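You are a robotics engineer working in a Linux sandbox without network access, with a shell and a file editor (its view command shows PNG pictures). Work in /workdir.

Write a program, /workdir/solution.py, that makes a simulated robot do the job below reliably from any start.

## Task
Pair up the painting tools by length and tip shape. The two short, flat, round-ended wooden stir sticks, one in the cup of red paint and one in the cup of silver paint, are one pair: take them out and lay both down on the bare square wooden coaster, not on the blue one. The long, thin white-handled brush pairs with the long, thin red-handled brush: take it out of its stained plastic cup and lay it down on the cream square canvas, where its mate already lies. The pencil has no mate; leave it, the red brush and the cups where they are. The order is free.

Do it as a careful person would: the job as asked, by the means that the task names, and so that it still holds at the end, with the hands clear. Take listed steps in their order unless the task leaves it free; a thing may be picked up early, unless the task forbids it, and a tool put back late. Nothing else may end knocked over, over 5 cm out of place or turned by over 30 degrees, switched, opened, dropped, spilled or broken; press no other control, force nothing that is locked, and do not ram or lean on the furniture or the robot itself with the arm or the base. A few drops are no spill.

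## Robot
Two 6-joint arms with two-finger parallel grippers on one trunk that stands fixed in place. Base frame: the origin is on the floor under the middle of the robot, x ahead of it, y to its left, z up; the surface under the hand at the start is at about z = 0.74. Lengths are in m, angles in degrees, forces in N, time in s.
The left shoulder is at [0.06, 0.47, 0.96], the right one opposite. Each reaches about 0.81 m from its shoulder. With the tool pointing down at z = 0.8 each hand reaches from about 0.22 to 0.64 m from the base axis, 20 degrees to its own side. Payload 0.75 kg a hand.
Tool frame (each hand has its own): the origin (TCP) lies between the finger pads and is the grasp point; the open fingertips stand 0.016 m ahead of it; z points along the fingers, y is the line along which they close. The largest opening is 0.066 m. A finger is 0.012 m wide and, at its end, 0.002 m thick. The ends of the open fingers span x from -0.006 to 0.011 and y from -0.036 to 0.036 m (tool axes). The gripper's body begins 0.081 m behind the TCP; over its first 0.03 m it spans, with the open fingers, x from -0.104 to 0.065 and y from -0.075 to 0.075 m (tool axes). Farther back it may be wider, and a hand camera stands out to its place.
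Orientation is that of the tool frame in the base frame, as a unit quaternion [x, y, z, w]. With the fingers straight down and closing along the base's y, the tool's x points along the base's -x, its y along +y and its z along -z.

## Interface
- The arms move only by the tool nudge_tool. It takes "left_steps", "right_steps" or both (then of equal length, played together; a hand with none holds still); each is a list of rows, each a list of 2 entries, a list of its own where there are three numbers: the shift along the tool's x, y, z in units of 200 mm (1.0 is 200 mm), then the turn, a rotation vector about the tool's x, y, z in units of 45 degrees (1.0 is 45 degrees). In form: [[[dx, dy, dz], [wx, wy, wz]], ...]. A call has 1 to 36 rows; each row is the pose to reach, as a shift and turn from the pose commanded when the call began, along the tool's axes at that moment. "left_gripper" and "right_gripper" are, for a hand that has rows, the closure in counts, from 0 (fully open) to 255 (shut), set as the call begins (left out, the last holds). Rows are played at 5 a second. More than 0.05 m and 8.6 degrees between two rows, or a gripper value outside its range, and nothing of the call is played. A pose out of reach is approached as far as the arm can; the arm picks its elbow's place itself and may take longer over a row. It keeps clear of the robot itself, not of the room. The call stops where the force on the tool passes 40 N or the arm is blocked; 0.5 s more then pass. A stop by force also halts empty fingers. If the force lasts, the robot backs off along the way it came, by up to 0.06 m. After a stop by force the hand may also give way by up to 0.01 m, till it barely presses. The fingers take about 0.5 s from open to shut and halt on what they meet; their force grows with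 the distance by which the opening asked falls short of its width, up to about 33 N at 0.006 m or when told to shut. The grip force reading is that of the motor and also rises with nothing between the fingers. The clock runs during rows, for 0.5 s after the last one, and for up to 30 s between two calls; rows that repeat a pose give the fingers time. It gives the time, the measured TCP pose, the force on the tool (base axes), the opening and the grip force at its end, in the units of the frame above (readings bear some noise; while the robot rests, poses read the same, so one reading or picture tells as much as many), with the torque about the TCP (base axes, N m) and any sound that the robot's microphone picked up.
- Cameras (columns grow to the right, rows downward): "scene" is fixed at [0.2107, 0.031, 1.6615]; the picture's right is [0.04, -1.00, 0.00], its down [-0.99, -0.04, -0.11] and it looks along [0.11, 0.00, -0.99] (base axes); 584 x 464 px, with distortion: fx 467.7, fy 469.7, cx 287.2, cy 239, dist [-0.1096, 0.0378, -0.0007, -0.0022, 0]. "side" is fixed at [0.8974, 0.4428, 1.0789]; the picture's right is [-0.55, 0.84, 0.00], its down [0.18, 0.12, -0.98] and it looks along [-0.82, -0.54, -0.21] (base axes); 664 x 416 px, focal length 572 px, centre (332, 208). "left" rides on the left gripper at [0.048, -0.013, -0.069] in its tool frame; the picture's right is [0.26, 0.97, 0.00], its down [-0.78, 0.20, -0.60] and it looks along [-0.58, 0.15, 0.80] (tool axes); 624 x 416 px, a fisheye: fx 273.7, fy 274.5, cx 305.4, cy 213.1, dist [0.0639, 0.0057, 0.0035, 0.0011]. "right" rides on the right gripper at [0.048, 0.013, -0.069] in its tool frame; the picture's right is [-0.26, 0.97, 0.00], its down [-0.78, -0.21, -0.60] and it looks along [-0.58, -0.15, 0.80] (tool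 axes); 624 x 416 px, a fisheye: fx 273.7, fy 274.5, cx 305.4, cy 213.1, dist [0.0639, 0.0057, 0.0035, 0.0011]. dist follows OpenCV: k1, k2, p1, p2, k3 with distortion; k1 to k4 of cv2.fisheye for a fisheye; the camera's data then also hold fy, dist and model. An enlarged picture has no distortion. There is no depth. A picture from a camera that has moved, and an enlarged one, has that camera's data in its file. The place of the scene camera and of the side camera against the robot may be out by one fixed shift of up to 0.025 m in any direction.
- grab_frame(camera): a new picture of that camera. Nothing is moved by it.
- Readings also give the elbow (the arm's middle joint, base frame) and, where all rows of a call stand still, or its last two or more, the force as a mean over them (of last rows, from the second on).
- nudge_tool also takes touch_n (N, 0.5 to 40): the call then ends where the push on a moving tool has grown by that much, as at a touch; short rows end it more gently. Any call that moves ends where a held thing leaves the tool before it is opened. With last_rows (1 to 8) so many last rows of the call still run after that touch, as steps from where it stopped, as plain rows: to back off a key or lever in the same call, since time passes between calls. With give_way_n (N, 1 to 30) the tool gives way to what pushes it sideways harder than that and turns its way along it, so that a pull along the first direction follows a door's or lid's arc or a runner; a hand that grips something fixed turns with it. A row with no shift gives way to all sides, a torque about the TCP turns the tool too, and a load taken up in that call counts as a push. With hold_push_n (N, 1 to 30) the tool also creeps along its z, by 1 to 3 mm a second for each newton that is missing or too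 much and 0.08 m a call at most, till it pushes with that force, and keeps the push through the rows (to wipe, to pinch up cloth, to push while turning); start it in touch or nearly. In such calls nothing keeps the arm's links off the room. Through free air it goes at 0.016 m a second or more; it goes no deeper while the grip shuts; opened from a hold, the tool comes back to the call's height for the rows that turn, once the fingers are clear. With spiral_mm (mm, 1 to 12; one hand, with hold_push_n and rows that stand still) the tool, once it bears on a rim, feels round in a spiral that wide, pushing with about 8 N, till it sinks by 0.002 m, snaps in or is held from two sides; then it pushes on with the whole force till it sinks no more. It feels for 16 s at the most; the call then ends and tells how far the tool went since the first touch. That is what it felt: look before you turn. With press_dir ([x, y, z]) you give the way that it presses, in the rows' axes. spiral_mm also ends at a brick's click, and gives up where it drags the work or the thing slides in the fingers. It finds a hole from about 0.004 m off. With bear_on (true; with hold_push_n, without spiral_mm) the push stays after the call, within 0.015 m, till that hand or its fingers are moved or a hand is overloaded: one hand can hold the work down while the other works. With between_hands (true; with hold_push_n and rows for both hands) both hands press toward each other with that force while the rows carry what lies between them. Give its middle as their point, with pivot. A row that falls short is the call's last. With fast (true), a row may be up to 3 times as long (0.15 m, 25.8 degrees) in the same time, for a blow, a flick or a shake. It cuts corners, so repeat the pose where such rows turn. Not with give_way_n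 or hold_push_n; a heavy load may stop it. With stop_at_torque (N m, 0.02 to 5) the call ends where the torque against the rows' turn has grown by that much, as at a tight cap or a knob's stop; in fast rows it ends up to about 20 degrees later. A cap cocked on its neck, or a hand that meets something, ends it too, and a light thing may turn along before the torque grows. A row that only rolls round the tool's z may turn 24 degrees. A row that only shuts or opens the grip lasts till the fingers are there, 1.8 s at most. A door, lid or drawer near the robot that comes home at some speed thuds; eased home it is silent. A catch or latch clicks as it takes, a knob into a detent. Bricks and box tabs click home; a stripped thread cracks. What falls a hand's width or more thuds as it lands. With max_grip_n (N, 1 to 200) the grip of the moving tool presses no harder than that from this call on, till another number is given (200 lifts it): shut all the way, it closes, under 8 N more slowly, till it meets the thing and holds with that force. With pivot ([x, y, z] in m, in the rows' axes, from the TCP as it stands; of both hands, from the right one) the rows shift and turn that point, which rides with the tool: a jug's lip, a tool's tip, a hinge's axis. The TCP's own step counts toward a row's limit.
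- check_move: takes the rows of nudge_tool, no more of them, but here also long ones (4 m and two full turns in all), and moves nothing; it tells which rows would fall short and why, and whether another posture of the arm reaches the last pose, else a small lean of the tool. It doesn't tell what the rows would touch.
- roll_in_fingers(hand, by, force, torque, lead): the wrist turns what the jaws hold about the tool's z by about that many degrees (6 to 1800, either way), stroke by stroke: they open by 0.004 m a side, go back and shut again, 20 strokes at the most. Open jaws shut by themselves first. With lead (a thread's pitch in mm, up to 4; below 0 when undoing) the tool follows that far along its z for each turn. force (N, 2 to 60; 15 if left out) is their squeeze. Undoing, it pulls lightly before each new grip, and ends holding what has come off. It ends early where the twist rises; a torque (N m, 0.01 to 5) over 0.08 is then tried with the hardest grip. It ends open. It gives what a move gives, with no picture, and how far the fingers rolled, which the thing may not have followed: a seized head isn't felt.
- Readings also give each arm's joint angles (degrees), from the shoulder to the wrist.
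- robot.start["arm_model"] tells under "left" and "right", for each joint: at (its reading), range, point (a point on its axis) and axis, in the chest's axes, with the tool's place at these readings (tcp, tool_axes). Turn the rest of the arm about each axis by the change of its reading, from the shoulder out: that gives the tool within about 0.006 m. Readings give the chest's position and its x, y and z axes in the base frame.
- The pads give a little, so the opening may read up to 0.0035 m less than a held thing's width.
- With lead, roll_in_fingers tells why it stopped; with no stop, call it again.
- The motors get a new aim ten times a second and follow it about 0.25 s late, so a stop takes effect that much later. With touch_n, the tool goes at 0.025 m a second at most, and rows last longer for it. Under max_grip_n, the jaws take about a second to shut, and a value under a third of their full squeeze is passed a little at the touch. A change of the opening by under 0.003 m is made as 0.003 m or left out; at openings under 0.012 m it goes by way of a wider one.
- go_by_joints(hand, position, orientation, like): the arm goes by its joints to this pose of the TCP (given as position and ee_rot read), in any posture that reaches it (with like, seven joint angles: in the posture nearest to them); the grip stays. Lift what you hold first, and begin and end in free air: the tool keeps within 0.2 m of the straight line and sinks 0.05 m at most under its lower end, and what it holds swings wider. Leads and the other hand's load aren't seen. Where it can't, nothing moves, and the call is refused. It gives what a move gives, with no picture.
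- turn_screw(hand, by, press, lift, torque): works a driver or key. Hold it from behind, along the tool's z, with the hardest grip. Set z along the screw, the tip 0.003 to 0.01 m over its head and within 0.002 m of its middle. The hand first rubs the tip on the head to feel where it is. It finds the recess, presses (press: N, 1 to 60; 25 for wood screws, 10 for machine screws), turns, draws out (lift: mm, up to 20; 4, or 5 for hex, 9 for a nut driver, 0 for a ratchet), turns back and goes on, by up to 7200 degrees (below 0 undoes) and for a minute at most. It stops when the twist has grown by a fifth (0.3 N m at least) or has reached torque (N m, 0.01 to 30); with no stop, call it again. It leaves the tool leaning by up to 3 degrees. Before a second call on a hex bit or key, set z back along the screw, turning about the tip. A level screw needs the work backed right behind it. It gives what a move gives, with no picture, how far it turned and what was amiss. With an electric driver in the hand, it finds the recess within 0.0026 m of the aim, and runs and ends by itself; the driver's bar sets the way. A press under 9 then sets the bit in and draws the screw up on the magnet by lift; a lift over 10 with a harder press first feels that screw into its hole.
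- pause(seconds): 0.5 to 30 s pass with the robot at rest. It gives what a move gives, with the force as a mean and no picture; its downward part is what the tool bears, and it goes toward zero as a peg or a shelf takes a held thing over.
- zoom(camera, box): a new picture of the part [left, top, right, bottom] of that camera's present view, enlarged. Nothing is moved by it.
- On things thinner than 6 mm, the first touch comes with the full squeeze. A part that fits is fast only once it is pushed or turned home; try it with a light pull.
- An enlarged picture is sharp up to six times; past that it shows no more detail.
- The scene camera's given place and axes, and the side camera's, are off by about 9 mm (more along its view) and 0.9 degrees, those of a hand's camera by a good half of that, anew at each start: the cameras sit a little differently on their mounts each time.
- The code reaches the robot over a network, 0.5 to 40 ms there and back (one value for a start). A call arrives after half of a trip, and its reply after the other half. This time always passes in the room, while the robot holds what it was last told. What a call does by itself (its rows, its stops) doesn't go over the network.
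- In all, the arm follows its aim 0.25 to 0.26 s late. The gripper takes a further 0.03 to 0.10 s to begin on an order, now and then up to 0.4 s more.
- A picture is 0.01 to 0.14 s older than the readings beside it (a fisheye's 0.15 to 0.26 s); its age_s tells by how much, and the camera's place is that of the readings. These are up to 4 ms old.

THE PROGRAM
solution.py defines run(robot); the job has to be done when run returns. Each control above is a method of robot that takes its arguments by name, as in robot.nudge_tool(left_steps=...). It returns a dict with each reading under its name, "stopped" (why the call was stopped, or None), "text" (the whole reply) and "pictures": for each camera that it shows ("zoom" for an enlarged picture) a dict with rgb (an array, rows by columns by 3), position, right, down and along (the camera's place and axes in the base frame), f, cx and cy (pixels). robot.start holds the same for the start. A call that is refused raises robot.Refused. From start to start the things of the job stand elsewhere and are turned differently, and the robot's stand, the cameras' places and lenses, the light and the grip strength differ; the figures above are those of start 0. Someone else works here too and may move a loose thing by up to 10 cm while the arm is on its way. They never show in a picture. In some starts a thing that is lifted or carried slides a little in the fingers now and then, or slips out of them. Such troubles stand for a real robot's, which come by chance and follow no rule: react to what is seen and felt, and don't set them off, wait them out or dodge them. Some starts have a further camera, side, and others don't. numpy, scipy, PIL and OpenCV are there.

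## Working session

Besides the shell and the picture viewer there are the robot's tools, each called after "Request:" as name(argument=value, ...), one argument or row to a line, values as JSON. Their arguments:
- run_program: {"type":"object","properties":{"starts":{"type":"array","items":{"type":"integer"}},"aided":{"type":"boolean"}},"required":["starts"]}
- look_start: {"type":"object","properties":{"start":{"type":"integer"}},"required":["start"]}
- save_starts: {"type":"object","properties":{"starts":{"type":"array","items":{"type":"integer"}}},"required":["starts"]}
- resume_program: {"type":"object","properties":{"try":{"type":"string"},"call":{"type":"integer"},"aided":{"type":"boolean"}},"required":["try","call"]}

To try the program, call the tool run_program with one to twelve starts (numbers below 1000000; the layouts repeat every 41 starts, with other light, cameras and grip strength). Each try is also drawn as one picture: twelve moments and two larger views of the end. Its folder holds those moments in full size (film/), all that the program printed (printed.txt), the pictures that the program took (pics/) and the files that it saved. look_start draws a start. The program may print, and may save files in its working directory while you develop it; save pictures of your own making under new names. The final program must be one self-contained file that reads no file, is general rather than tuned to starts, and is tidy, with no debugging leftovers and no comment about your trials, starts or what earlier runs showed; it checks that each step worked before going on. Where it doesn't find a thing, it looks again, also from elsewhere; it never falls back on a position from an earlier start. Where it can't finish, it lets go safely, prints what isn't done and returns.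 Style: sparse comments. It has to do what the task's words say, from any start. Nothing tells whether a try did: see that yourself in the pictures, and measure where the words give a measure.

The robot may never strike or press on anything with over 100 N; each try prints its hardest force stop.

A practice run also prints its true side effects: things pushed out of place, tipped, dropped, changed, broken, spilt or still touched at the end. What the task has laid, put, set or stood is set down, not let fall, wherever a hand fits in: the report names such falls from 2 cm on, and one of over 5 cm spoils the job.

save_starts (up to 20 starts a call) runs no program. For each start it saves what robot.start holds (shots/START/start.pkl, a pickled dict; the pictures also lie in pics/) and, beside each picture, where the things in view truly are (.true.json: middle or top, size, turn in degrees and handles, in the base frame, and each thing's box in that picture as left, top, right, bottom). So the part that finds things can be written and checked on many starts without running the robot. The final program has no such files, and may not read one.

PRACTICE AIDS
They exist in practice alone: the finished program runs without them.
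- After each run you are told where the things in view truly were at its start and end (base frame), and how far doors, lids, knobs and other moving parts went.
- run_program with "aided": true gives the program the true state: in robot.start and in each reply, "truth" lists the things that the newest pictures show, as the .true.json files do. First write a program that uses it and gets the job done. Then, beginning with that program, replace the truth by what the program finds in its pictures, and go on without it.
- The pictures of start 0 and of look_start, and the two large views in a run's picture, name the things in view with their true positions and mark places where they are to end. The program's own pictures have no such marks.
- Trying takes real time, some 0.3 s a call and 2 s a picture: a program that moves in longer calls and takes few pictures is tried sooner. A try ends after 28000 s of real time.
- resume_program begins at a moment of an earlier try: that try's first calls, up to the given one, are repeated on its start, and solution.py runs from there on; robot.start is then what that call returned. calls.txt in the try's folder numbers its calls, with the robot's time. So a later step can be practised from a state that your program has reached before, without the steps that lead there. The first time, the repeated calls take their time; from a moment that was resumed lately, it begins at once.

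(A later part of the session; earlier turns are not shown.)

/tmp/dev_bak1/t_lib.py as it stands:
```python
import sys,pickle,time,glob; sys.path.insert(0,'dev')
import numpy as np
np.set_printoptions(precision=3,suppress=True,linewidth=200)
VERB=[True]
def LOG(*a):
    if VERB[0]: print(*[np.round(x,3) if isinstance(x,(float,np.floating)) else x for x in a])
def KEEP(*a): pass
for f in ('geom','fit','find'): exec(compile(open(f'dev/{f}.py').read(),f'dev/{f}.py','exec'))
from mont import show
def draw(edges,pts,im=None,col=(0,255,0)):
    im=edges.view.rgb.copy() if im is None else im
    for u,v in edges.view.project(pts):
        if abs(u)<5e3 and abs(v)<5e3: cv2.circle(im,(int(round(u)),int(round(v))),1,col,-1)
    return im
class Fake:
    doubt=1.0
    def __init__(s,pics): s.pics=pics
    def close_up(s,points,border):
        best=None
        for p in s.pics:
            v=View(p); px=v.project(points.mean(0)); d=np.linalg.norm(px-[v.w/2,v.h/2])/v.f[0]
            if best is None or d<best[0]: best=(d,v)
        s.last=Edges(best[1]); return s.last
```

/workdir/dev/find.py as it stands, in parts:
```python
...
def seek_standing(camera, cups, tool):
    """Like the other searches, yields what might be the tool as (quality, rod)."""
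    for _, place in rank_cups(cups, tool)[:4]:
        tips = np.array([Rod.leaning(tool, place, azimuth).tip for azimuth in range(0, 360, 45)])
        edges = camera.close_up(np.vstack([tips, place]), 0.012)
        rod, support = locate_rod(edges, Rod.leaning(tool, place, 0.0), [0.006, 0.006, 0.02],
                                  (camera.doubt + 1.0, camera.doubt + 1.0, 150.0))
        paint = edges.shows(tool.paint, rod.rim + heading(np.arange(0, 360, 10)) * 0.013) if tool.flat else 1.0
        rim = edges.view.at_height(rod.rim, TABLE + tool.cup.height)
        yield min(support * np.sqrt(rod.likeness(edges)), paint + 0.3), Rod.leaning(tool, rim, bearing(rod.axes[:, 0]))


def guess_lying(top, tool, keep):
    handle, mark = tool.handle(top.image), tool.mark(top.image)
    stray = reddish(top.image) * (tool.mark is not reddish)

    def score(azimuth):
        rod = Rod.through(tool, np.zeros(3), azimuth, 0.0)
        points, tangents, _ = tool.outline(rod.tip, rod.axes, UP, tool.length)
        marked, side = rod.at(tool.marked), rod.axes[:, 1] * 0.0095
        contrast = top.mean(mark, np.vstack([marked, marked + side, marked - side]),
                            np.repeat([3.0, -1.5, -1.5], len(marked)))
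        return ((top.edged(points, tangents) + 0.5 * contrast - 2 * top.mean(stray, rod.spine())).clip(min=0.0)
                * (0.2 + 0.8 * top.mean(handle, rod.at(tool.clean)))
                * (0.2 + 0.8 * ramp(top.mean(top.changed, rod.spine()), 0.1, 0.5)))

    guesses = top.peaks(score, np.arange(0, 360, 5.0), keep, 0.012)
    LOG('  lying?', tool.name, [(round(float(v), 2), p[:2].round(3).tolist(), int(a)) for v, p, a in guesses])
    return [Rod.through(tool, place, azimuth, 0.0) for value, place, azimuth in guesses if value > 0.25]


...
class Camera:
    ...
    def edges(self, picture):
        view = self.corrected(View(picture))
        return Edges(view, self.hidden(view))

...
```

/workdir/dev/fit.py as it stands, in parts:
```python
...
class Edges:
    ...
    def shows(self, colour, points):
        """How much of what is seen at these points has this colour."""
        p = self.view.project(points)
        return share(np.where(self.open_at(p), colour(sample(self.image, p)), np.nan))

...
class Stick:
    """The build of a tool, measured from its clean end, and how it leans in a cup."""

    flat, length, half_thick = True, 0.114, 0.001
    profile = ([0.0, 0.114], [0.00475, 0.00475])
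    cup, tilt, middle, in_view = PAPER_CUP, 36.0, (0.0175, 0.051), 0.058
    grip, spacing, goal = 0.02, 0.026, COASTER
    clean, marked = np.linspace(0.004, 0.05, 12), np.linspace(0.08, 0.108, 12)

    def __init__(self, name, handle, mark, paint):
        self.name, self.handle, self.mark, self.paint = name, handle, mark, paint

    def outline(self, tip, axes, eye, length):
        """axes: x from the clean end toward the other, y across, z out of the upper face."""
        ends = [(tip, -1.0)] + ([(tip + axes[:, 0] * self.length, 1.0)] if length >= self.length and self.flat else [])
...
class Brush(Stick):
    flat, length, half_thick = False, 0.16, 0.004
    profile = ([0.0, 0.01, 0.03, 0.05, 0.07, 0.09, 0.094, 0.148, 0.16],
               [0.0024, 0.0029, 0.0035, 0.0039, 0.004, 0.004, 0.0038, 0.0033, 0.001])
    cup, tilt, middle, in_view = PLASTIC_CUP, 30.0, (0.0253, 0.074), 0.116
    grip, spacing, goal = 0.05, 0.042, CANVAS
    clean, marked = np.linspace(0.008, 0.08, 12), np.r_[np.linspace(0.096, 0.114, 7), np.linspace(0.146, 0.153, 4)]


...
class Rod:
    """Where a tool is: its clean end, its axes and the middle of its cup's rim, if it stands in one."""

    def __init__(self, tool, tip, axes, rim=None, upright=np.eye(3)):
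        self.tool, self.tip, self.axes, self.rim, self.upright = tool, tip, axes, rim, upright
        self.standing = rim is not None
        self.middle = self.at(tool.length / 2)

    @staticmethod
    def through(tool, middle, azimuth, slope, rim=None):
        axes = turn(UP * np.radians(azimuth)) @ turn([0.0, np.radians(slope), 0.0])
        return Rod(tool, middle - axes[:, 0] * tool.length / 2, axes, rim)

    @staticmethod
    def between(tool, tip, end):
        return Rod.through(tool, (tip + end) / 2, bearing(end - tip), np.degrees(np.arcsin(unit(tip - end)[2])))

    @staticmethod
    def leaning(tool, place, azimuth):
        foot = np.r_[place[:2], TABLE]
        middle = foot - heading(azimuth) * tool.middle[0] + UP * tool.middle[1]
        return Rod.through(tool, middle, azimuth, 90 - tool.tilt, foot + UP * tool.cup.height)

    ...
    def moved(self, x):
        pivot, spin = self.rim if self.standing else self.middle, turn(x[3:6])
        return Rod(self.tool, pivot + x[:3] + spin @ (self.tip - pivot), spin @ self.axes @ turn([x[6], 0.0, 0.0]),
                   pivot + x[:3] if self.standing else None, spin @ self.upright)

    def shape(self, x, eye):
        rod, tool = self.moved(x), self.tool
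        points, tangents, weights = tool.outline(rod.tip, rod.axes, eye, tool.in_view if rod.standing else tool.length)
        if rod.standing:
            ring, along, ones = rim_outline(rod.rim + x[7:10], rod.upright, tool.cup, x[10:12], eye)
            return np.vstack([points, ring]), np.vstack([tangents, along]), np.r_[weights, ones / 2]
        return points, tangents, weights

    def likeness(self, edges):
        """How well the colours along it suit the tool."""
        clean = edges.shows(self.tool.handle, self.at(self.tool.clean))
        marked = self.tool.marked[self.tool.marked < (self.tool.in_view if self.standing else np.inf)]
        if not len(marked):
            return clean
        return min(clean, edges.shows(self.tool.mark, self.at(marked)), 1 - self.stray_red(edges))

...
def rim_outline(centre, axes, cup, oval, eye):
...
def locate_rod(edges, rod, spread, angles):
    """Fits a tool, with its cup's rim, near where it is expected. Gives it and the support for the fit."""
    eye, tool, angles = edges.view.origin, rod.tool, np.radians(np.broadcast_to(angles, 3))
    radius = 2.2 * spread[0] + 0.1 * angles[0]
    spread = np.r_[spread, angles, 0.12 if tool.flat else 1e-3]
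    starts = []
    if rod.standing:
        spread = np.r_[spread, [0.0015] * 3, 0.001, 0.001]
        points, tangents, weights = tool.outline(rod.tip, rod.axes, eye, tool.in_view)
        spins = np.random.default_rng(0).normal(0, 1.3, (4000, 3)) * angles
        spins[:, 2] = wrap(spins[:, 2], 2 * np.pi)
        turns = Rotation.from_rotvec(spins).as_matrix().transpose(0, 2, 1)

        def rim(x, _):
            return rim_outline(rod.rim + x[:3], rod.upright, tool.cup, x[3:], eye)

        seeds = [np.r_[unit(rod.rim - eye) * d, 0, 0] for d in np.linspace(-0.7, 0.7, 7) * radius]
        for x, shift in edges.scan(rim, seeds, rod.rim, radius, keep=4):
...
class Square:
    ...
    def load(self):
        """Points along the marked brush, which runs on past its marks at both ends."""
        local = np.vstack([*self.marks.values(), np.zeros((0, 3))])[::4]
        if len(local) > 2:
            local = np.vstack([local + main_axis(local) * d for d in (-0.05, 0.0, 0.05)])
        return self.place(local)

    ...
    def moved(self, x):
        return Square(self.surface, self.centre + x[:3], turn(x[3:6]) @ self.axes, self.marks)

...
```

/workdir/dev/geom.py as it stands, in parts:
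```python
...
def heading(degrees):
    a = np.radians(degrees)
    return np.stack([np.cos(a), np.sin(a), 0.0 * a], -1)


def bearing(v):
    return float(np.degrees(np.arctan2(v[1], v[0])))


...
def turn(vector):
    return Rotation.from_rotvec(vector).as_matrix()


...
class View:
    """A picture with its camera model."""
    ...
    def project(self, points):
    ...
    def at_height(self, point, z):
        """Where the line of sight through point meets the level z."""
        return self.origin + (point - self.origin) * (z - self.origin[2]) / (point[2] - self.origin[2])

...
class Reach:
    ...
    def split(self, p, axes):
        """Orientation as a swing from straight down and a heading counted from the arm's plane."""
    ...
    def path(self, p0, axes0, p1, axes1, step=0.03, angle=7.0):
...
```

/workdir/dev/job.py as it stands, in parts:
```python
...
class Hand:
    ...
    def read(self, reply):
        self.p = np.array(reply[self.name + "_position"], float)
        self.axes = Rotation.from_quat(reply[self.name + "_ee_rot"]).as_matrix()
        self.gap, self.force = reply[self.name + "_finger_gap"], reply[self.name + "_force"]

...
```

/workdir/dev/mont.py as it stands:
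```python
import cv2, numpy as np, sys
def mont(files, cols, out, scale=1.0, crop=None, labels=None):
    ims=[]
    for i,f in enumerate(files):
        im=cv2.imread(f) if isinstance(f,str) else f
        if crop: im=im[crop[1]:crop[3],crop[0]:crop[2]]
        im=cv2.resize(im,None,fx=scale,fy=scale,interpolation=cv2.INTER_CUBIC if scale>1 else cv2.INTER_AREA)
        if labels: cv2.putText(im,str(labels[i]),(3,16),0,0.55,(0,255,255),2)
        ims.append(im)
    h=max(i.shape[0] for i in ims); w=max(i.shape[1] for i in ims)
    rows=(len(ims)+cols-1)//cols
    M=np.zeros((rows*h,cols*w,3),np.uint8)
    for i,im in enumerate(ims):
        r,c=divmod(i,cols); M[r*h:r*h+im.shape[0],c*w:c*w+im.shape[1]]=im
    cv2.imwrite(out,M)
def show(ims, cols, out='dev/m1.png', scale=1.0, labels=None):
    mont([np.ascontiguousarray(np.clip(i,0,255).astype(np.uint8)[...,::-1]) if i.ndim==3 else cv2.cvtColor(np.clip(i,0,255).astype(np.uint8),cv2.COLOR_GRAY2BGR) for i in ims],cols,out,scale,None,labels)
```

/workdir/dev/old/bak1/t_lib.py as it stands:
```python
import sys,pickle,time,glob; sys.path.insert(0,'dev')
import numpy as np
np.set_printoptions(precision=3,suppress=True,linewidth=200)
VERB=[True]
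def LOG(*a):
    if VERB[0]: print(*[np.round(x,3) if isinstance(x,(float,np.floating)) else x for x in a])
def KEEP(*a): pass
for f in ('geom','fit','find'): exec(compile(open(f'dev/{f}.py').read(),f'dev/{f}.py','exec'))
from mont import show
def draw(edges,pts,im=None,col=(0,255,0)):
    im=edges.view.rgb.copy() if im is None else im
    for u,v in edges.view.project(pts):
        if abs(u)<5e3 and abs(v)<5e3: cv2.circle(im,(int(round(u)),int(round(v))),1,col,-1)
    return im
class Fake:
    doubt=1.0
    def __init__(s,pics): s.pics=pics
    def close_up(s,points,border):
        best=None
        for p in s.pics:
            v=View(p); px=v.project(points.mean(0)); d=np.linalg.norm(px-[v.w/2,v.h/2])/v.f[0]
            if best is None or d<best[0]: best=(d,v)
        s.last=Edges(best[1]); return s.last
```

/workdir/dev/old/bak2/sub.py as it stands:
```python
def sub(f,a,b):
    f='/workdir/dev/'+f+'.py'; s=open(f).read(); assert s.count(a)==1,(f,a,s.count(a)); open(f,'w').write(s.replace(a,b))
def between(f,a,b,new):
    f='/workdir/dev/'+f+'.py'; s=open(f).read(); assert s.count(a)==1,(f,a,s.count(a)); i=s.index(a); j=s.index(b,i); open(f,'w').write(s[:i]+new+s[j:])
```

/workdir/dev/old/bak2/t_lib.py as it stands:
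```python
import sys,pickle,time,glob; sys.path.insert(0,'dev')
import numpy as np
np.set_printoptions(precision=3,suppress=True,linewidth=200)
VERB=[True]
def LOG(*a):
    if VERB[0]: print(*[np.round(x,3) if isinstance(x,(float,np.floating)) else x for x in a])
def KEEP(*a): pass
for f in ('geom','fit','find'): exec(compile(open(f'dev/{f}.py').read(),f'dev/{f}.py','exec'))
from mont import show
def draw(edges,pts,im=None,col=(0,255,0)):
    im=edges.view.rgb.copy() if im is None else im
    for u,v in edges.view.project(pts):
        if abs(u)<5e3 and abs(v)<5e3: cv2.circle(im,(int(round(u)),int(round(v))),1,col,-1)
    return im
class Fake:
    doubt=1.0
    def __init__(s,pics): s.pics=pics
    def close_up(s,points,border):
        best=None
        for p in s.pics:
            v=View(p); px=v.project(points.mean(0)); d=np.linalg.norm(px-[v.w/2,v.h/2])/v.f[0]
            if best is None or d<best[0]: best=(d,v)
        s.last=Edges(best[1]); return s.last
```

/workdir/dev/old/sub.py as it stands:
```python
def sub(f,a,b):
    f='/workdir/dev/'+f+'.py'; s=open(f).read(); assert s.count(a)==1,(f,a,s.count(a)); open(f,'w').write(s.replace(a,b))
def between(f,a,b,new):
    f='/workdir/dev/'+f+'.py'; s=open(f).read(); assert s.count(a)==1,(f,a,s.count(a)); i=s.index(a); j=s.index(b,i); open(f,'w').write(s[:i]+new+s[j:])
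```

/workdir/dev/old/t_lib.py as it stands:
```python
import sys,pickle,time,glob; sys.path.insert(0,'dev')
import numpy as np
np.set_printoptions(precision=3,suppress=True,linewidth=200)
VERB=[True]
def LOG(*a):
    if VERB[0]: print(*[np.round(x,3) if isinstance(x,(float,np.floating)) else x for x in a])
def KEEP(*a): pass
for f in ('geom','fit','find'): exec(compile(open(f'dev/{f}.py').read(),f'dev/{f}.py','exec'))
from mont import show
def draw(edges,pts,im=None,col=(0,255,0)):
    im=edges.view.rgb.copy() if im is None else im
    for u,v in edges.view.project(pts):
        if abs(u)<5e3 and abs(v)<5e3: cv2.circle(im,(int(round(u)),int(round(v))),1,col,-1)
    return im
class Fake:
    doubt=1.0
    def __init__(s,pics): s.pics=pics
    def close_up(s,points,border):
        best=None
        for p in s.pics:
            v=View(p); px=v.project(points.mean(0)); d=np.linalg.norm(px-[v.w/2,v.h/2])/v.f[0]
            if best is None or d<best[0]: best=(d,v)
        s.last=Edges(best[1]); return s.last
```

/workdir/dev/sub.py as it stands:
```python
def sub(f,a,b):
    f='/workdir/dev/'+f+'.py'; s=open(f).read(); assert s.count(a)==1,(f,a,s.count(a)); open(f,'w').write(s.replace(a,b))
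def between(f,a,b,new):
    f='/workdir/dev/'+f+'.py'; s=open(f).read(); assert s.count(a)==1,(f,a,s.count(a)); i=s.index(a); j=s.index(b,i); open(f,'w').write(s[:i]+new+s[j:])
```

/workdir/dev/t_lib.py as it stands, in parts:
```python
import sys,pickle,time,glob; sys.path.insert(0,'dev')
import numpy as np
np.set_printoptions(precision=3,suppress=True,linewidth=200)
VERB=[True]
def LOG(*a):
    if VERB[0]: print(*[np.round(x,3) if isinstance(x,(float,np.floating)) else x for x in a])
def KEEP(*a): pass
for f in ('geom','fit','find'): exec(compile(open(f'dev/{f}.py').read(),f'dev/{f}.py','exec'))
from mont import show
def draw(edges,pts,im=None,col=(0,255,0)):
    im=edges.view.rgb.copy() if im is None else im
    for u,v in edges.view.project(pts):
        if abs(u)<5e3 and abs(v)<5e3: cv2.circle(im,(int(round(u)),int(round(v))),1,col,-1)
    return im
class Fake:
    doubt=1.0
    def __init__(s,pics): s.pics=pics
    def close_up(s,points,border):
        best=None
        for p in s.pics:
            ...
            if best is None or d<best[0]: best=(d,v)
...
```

```bash
cd /workdir; mkdir -p dev/old/bak6; cp dev/{geom,fit,find,plan,job}.py dev/old/bak6/; python3 - <<'E'
exec(open('dev/sub.py').read())
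sub('fit','''    """Where a tool is: its clean end, its axes and the middle of its cup's rim, if it stands in one."""

    def __init__(self, tool, tip, axes, rim=None, upright=np.eye(3)):
        self.tool, self.tip, self.axes, self.rim, self.upright = tool, tip, axes, rim, upright
        self.standing = rim is not None
''','''    """Where a tool is: its clean end, its axes and the middle of its cup's rim, if it stands in one.

    An edgeways stick leans on the rim with its edge, a quarter turn from what its axes say.
    """

    def __init__(self, tool, tip, axes, rim=None, upright=np.eye(3), edgeways=False):
        self.tool, self.tip, self.axes, self.rim, self.upright = tool, tip, axes, rim, upright
        self.standing, self.edgeways = rim is not None, edgeways
''')
sub('fit','''    def through(tool, middle, azimuth, slope, rim=None):
        axes = turn(UP * np.radians(azimuth)) @ turn([0.0, np.radians(slope), 0.0])
        return Rod(tool, middle - axes[:, 0] * tool.length / 2, axes, rim)
''','''    def through(tool, middle, azimuth, slope, **in_cup):
        axes = turn(UP * np.radians(azimuth)) @ turn([0.0, np.radians(slope), 0.0])
        return Rod(tool, middle - axes[:, 0] * tool.length / 2, axes, **in_cup)
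''')
sub('fit','''    def leaning(tool, place, azimuth):
''','''    def leaning(tool, place, azimuth, edgeways=False):
''')
sub('fit','''90 - tool.tilt, foot + UP * tool.cup.height)''','''90 - tool.tilt, rim=foot + UP * tool.cup.height, edgeways=edgeways)''')
sub('fit','''pivot + x[:3] if self.standing else None, spin @ self.upright)''','''pivot + x[:3] if self.standing else None, spin @ self.upright, self.edgeways)''')
sub('fit','''        points, tangents, weights = tool.outline(rod.tip, rod.axes, eye, tool.in_view if rod.standing else tool.length)
        if rod.standing:
            ring, along, ones = rim_outline(rod.rim + x[7:10], rod.upright, tool.cup, x[10:12], eye)
''','''        points, tangents, weights = rod.outline(eye)
        if rod.standing:
            ring, along, ones = rim_outline(rod.rim + x[7:10], rod.upright, rod.tool.cup, x[10:12], eye)
''')
sub('fit','''    def shape(self, x, eye):
        rod, tool = self.moved(x), self.tool
''','''    def outline(self, eye):
        axes = self.axes @ turn([np.pi / 2, 0.0, 0.0]) if self.edgeways else self.axes
        return self.tool.outline(self.tip, axes, eye, self.tool.in_view if self.standing else self.tool.length)

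    def shape(self, x, eye):
        rod = self.moved(x)
''')
sub('fit','''        points, tangents, weights = tool.outline(rod.tip, rod.axes, eye, tool.in_view)
''','''        points, tangents, weights = rod.outline(eye)
''')
sub('fit','''0.12 if tool.flat else 1e-3]''','''(0.06 if rod.standing else 0.12) if tool.flat else 1e-3]''')
sub('find','''        points, tangents, _ = tool.outline(rod.tip, rod.axes, UP, tool.length)
''','''        points, tangents, _ = rod.outline(UP)
''')
between('find','''        rod, support = locate_rod(edges, Rod.leaning(tool, place, 0.0), [0.006, 0.006, 0.02],''','''

def guess_lying''','''        for edgeways in (False, True) if tool.flat else (False,):
            rod, support = locate_rod(edges, Rod.leaning(tool, place, 0.0, edgeways), [0.006, 0.006, 0.02],
                                      (camera.doubt + 1.0, camera.doubt + 1.0, 150.0))
            paint = edges.shows(tool.paint, rod.rim + heading(np.arange(0, 360, 10)) * 0.013) if tool.flat else 1.0
            rim = edges.view.at_height(rod.rim, TABLE + tool.cup.height)
            yield (min(support * np.sqrt(rod.likeness(edges)), paint + 0.3),
                   Rod.leaning(tool, rim, bearing(rod.axes[:, 0]), edgeways))
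''')
E
cat > dev/t_edge.py <<'E'
exec(open('dev/t_lib.py').read())
import json
from PIL import Image
def pic(d,n):
    p=json.load(open(f'{d}/pics/{n}.json')); p['rgb']=np.array(Image.open(f'{d}/pics/{n}.png').convert('RGB')); return p
d='runs/036_start82'; tool=TOOLS[2]; ims=[]
for n,doubt in [('082_zoom',1),('104_zoom',1),('115_zoom',1)]+[(a,4) for a in sys.argv[1:]]:
    p=pic(d,n); cam=Fake([p]); cam.doubt=doubt; v=View(p)
    place=v.origin+v.axes[:,2]*(0.795-v.origin[2])/v.axes[2,2]
    ray=v.axes@np.r_[(np.array([v.w/2,v.h/2])-v.c)/v.f,1]; place=v.origin+ray*(0.795-v.origin[2])/ray[2]
    print(n,place)
    for q,rod in seek_standing(cam,[(1,place,{t:1 for t in TOOLS})],tool):
        print('   q',round(q,2),rod.edgeways,bearing(rod.axes[:,0]))
    ims.append(p['rgb'])
show(ims,4,scale=0.6)
E
python3 dev/t_edge.py; ls runs/036_start82/pics | grep png | tail -95 | tr '\n' ' '
```

```text
082_zoom [ 0.316 -0.006  0.795]
  rod red stir stick [ -5.716   0.954 -29.75 ] [ 0.032 -0.86  39.349 -2.521] 0.935 0.851 like 1.0
   q 0.94 False 39.00728071673292
  rod red stir stick [ -7.489   1.451 -19.385] [ 3.376  2.184 31.653  6.992] 0.796 0.858 like 1.0
   q 0.8 True 37.05962454211994
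104_zoom [ 0.314 -0.006  0.795]
  rod red stir stick [ -4.097   1.861 -28.825] [ 0.712 -0.07  23.574 -0.517] 0.454 0.89 like 0.0
   q 0.0 False 24.50025043676323
  rod red stir stick [ -6.499   2.36  -24.251] [ 2.407  0.185 23.435  2.338] 0.397 0.888 like 0.0
   q 0.0 True 26.676167570213114
115_zoom [ 0.418 -0.022  0.795]
  rod red stir stick [ -9.204  -4.269 -21.671] [ 0.366 -0.024 97.528 -0.61 ] 0.801 0.272 like 0.417
   q 0.28 False 97.79780483474174
  rod red stir stick [ -1.753  -4.141 -10.682] [ 0.371  2.483 94.101  0.82 ] 0.425 0.292 like 1.0
   q 0.3 True 96.7516600415053
126_zoom.png 127_zoom.png 128_zoom.png 129_zoom.png 130_zoom.png 132_zoom.png 133_zoom.png 134_zoom.png 135_zoom.png 136_zoom.png 137_zoom.png 138_zoom.png 142_left.png 143_zoom.png 144_zoom.png 145_zoom.png 146_zoom.png 147_zoom.png 148_zoom.png 149_zoom.png 150_zoom.png 151_zoom.png 155_right.png 156_zoom.png 157_zoom.png 158_zoom.png 159_zoom.png 160_zoom.png 161_zoom.png 162_zoom.png 163_zoom.png 164_zoom.png 165_zoom.png 166_zoom.png 168_zoom.png 171_left.png 172_zoom.png 173_zoom.png 174_zoom.png 175_zoom.png 177_zoom.png 178_zoom.png 179_zoom.png 180_zoom.png 181_zoom.png 182_zoom.png 183_zoom.png 186_right.png 187_zoom.png 189_zoom.png 190_zoom.png 191_zoom.png 192_zoom.png 193_zoom.png 194_zoom.png 195_zoom.png 196_zoom.png 197_zoom.png 198_zoom.png 199_zoom.png 203_left.png 204_zoom.png 205_zoom.png 206_zoom.png 207_zoom.png 208_zoom.png 209_zoom.png 210_zoom.png 211_zoom.png 212_zoom.png 213_zoom.png 214_zoom.png 215_zoom.png 217_zoom.png 220_right.png 221_zoom.png 222_zoom.png 223_zoom.png 225_zoom.png 226_zoom.png 227_zoom.png 228_zoom.png 229_zoom.png 230_zoom.png 231_zoom.png 234_left.png 235_zoom.png 236_zoom.png 238_zoom.png 239_zoom.png 240_zoom.png 241_zoom.png 242_zoom.png 243_zoom.png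 244_zoom.png 
```

```bash
cd /workdir; python3 - <<'E'
import sys,json,glob; sys.path.insert(0,'dev')
exec(open('dev/t_lib.py').read())
from PIL import Image
ims=[];lab=[]
for f in sorted(glob.glob('runs/036_start82/pics/*zoom.json')):
    n=int(f.split('/')[-1][:3])
    if n<100: continue
    p=json.load(open(f)); p['rgb']=np.array(Image.open(f[:-4]+'png').convert('RGB')); v=View(p)
    px=v.project(np.array([0.31,0,0.795]))
    if np.linalg.norm(px-[v.w/2,v.h/2])<70: ims.append(p['rgb']); lab.append(n)
print(lab); show(ims[:12],4,scale=0.6,labels=lab)
E
```

```text
[104, 114]
```

View /workdir/dev/m1.png

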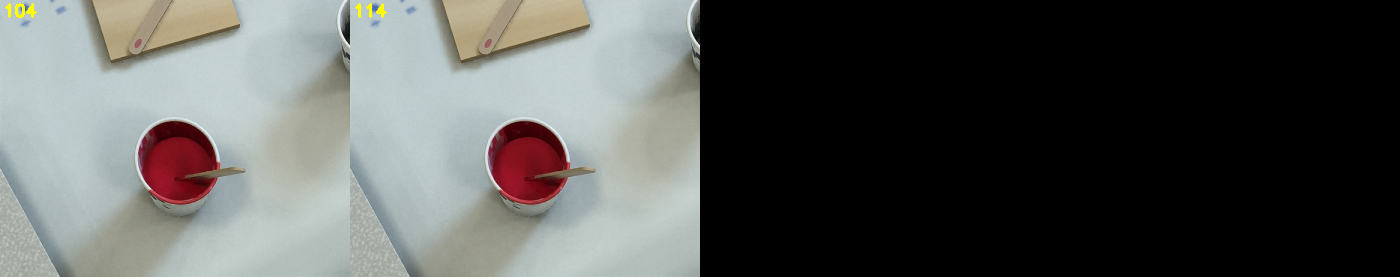

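```bash
cd /workdir; python3 - <<'E'
import sys,json,glob; sys.path.insert(0,'dev')
exec(open('dev/t_lib.py').read())
from PIL import Image
ims=[];lab=[]
for f in sorted(glob.glob('runs/036_start82/pics/*.json')):
    n=int(f.split('/')[-1][:3])
    if n<123: continue
    p=json.load(open(f)); p['rgb']=np.array(Image.open(f[:-4]+'png').convert('RGB')); v=View(p)
    px=v.project(np.array([0.31,0,0.795]))
    if 'zoom' not in f or np.linalg.norm(px-[v.w/2,v.h/2])<200: ims.append(p['rgb']); lab.append(n)
print(lab); show(ims[:20],5,scale=0.55,labels=lab)
E
```

```text
[124, 142, 155, 171, 172, 173, 186, 203, 220, 234]
```

View /workdir/dev/m1.png

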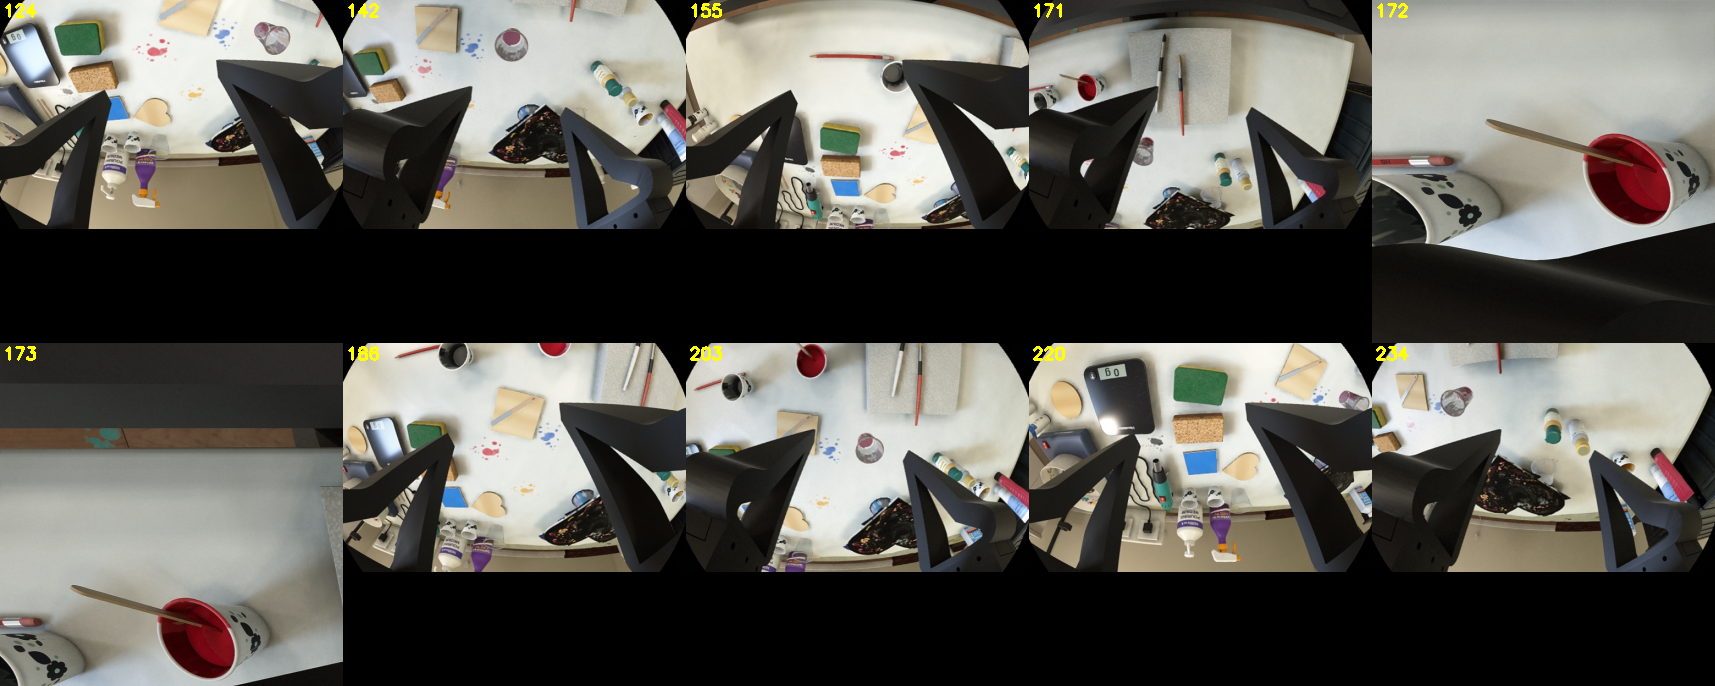

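```bash
cd /workdir; cp dev/old/bak6/{fit,find}.py dev/; python3 - <<'E'
exec(open('dev/sub.py').read())
sub('fit','''    """Where a tool is: its clean end, its axes and the middle of its cup's rim, if it stands in one."""

    def __init__(self, tool, tip, axes, rim=None, upright=np.eye(3)):
        self.tool, self.tip, self.axes, self.rim, self.upright = tool, tip, axes, rim, upright
''','''    """Where a tool is: its clean end, its axes, its roll from them, and the middle of its cup's rim, if any."""

    def __init__(self, tool, tip, axes, roll=0.0, rim=None, upright=np.eye(3)):
        self.tool, self.tip, self.axes, self.roll, self.rim, self.upright = tool, tip, axes, roll, rim, upright
''')
sub('fit','''    def through(tool, middle, azimuth, slope, rim=None):
        axes = turn(UP * np.radians(azimuth)) @ turn([0.0, np.radians(slope), 0.0])
        return Rod(tool, middle - axes[:, 0] * tool.length / 2, axes, rim)
''','''    def through(tool, middle, azimuth, slope, roll=0.0, rim=None):
        axes = turn(UP * np.radians(azimuth)) @ turn([0.0, np.radians(slope), 0.0])
        return Rod(tool, middle - axes[:, 0] * tool.length / 2, axes, roll, rim)
''')
sub('fit','''    def leaning(tool, place, azimuth):
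''','''    def leaning(tool, place, azimuth, roll=0.0):
''')
sub('fit','''90 - tool.tilt, foot + UP * tool.cup.height)''','''90 - tool.tilt, roll, foot + UP * tool.cup.height)''')
sub('fit','''spin @ self.axes @ turn([x[6], 0.0, 0.0]),''','''spin @ self.axes, self.roll + x[6],''')
sub('fit','''        points, tangents, weights = tool.outline(rod.tip, rod.axes, eye, tool.in_view if rod.standing else tool.length)
        if rod.standing:
            ring, along, ones = rim_outline(rod.rim + x[7:10], rod.upright, tool.cup, x[10:12], eye)
''','''        points, tangents, weights = rod.outline(eye)
        if rod.standing:
            ring, along, ones = rim_outline(rod.rim + x[7:10], rod.upright, rod.tool.cup, x[10:12], eye)
''')
sub('fit','''    def shape(self, x, eye):
        rod, tool = self.moved(x), self.tool
''','''    def outline(self, eye):
        length = self.tool.in_view if self.standing else self.tool.length
        return self.tool.outline(self.tip, self.axes @ turn([self.roll, 0.0, 0.0]), eye, length)

    def shape(self, x, eye):
        rod = self.moved(x)
''')
sub('fit','''        points, tangents, weights = tool.outline(rod.tip, rod.axes, eye, tool.in_view)
''','''        points, tangents, weights = rod.outline(eye)
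''')
sub('fit','''    spread = np.r_[spread, angles, 0.12 if tool.flat else 1e-3]
''','''    slack = 3.0 if abs(rod.roll) > 0.5 else 1.0
    spread = np.r_[spread, angles, 0.12 * slack if tool.flat else 1e-3]
''')
sub('fit','''[0.0015] * 3, 0.001, 0.001]''','''[0.0015 * slack] * 3, 0.001, 0.001]''')
sub('find','''        points, tangents, _ = tool.outline(rod.tip, rod.axes, UP, tool.length)
''','''        points, tangents, _ = rod.outline(UP)
''')
between('find','''        rod, support = locate_rod(edges, Rod.leaning(tool, place, 0.0), [0.006, 0.006, 0.02],''','''

def guess_lying''','''        for roll in tool.rolls:
            rod, support = locate_rod(edges, Rod.leaning(tool, place, 0.0, roll), [0.006, 0.006, 0.02],
                                      (camera.doubt + 1.0, camera.doubt + 1.0, 150.0))
            paint = edges.shows(tool.paint, rod.rim + heading(np.arange(0, 360, 10)) * 0.013) if tool.flat else 1.0
            rim = edges.view.at_height(rod.rim, TABLE + tool.cup.height)
            yield (min(support * np.sqrt(rod.likeness(edges)), paint + 0.3),
                   Rod.leaning(tool, rim, bearing(rod.axes[:, 0]), roll and rod.roll))
''')
sub('fit','''    cup, tilt, middle, in_view = PAPER_CUP, 36.0, (0.0175, 0.051), 0.058
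''','''    cup, tilt, middle, in_view, rolls = PAPER_CUP, 36.0, (0.0175, 0.051), 0.058, (0.0, 1.1, -1.1)
''')
sub('fit','''    cup, tilt, middle, in_view = PLASTIC_CUP, 30.0, (0.0253, 0.074), 0.116
''','''    cup, tilt, middle, in_view, rolls = PLASTIC_CUP, 30.0, (0.0253, 0.074), 0.116, (0.0,)
''')
E
cat > dev/t_edge.py <<'E'
exec(open('dev/t_lib.py').read())
import json
from PIL import Image
def pic(d,n):
    p=json.load(open(f'{d}/pics/{n}.json')); p['rgb']=np.array(Image.open(f'{d}/pics/{n}.png').convert('RGB')); return p
d='runs/036_start82'; tool=TOOLS[2]; ims=[]
_l=locate_rod
def locate_rod(edges,rod,*a):
    r,s=_l(edges,rod,*a); im=draw(edges,r.outline(edges.view.origin)[0]); c=edges.view.project(r.rim).astype(int)
    im=np.pad(im,((300,300),(300,300),(0,0)))[c[1]+300-130:c[1]+300+130,c[0]+300-(230 if edges.view.origin[2]<1.4 else 130):][:,:300]; ims.append(im); return r,s
for n,doubt,px in [('082_zoom',1,(298,272)),('104_zoom',1,(298,270)),('114_zoom',1,(298,270)),('172_zoom',4,(468,325)),('173_zoom',4,(362,537))]:
    p=pic(d,n); cam=Fake([p]); cam.doubt=doubt; v=View(p)
    ray=v.axes@np.r_[(np.array(px)-v.c)/v.f,1]; place=v.origin+ray*(0.795-v.origin[2])/ray[2]
    print(n,place)
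    for q,rod in seek_standing(cam,[(1,place,{t:1 for t in TOOLS})],tool):
        print('   q',round(q,2),round(rod.roll,2),round(bearing(rod.axes[:,0])))
show(ims,6,scale=1)
E
python3 dev/t_edge.py
```

```text
082_zoom [0.3   0.    0.795]
  rod red stir stick [  4.685  -1.994 -12.876] [ 0.145 -0.455 38.944 -2.9  ] 0.939 0.773 like 1.0
   q 0.94 0.0 39
  rod red stir stick [  0.221  -0.412 -14.451] [ 0.407 -0.001 37.143 -7.395] 0.521 0.781 like 0.0
   q 0.0 0.97 38
  rod red stir stick [  5.246  -0.803 -13.283] [ 0.08   0.033 38.59  -4.861] 0.873 0.782 like 1.0
   q 0.87 -1.18 39
104_zoom [0.299 0.    0.795]
  rod red stir stick [  4.827  -0.711 -11.827] [ 0.501 -0.164 26.198 -2.295] 0.46 0.8 like 0.0
   q 0.0 0.0 27
  rod red stir stick [  5.133   5.326 -11.149] [-0.072  1.931 37.541  5.804] 0.991 0.815 like 0.859
   q 0.92 1.2 38
  rod red stir stick [  3.546   0.27  -11.393] [ 0.226  0.206 29.961 -3.36 ] 0.447 0.801 like 0.0
   q 0.0 -1.16 30
114_zoom [0.299 0.    0.795]
  rod red stir stick [ 5.057 -0.092 -9.945] [ 0.082  1.092 23.876 -1.425] 0.494 0.788 like 0.0
   q 0.0 0.0 24
  rod red stir stick [  5.213   5.456 -11.08 ] [-0.085  2.002 37.364  5.574] 0.98 0.819 like 0.844
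   q 0.9 1.2 38
  rod red stir stick [  3.946  -0.459 -11.991] [ 0.291  0.229 28.561 -1.637] 0.46 0.816 like 0.0
   q 0.0 -1.13 29
172_zoom [0.326 0.002 0.795]
  rod red stir stick [ 9.413  8.661 -7.853] [ -2.199   0.665 -54.231  -7.507] 0.908 0.236 like 0.0
   q 0.0 0.0 -57
  rod red stir stick [ 2.969 -0.888 -5.273] [ 1.794 -1.291 35.741  2.54 ] 0.996 0.692 like 0.833
   q 0.91 1.14 37
  rod red stir stick [-0.834  1.251  0.539] [  5.927  -0.559 -58.103  12.751] 0.835 0.798 like 0.0
   q 0.0 -0.88 -50
173_zoom [0.326 0.002 0.795]
  rod red stir stick [ 2.52  -2.839 -5.102] [  1.327   0.397 -81.561  -3.752] 0.818 0.713 like 0.0
   q 0.0 0.0 -81
  rod red stir stick [ 2.584 -0.881 -4.814] [ 1.819 -1.202 35.606  2.274] 0.992 0.72 like 0.833
   q 0.91 1.14 37
  rod red stir stick [-0.951  1.175  0.552] [  5.914  -0.423 -57.847  12.319] 0.858 0.82 like 0.0
   q 0.0 -0.88 -50
```

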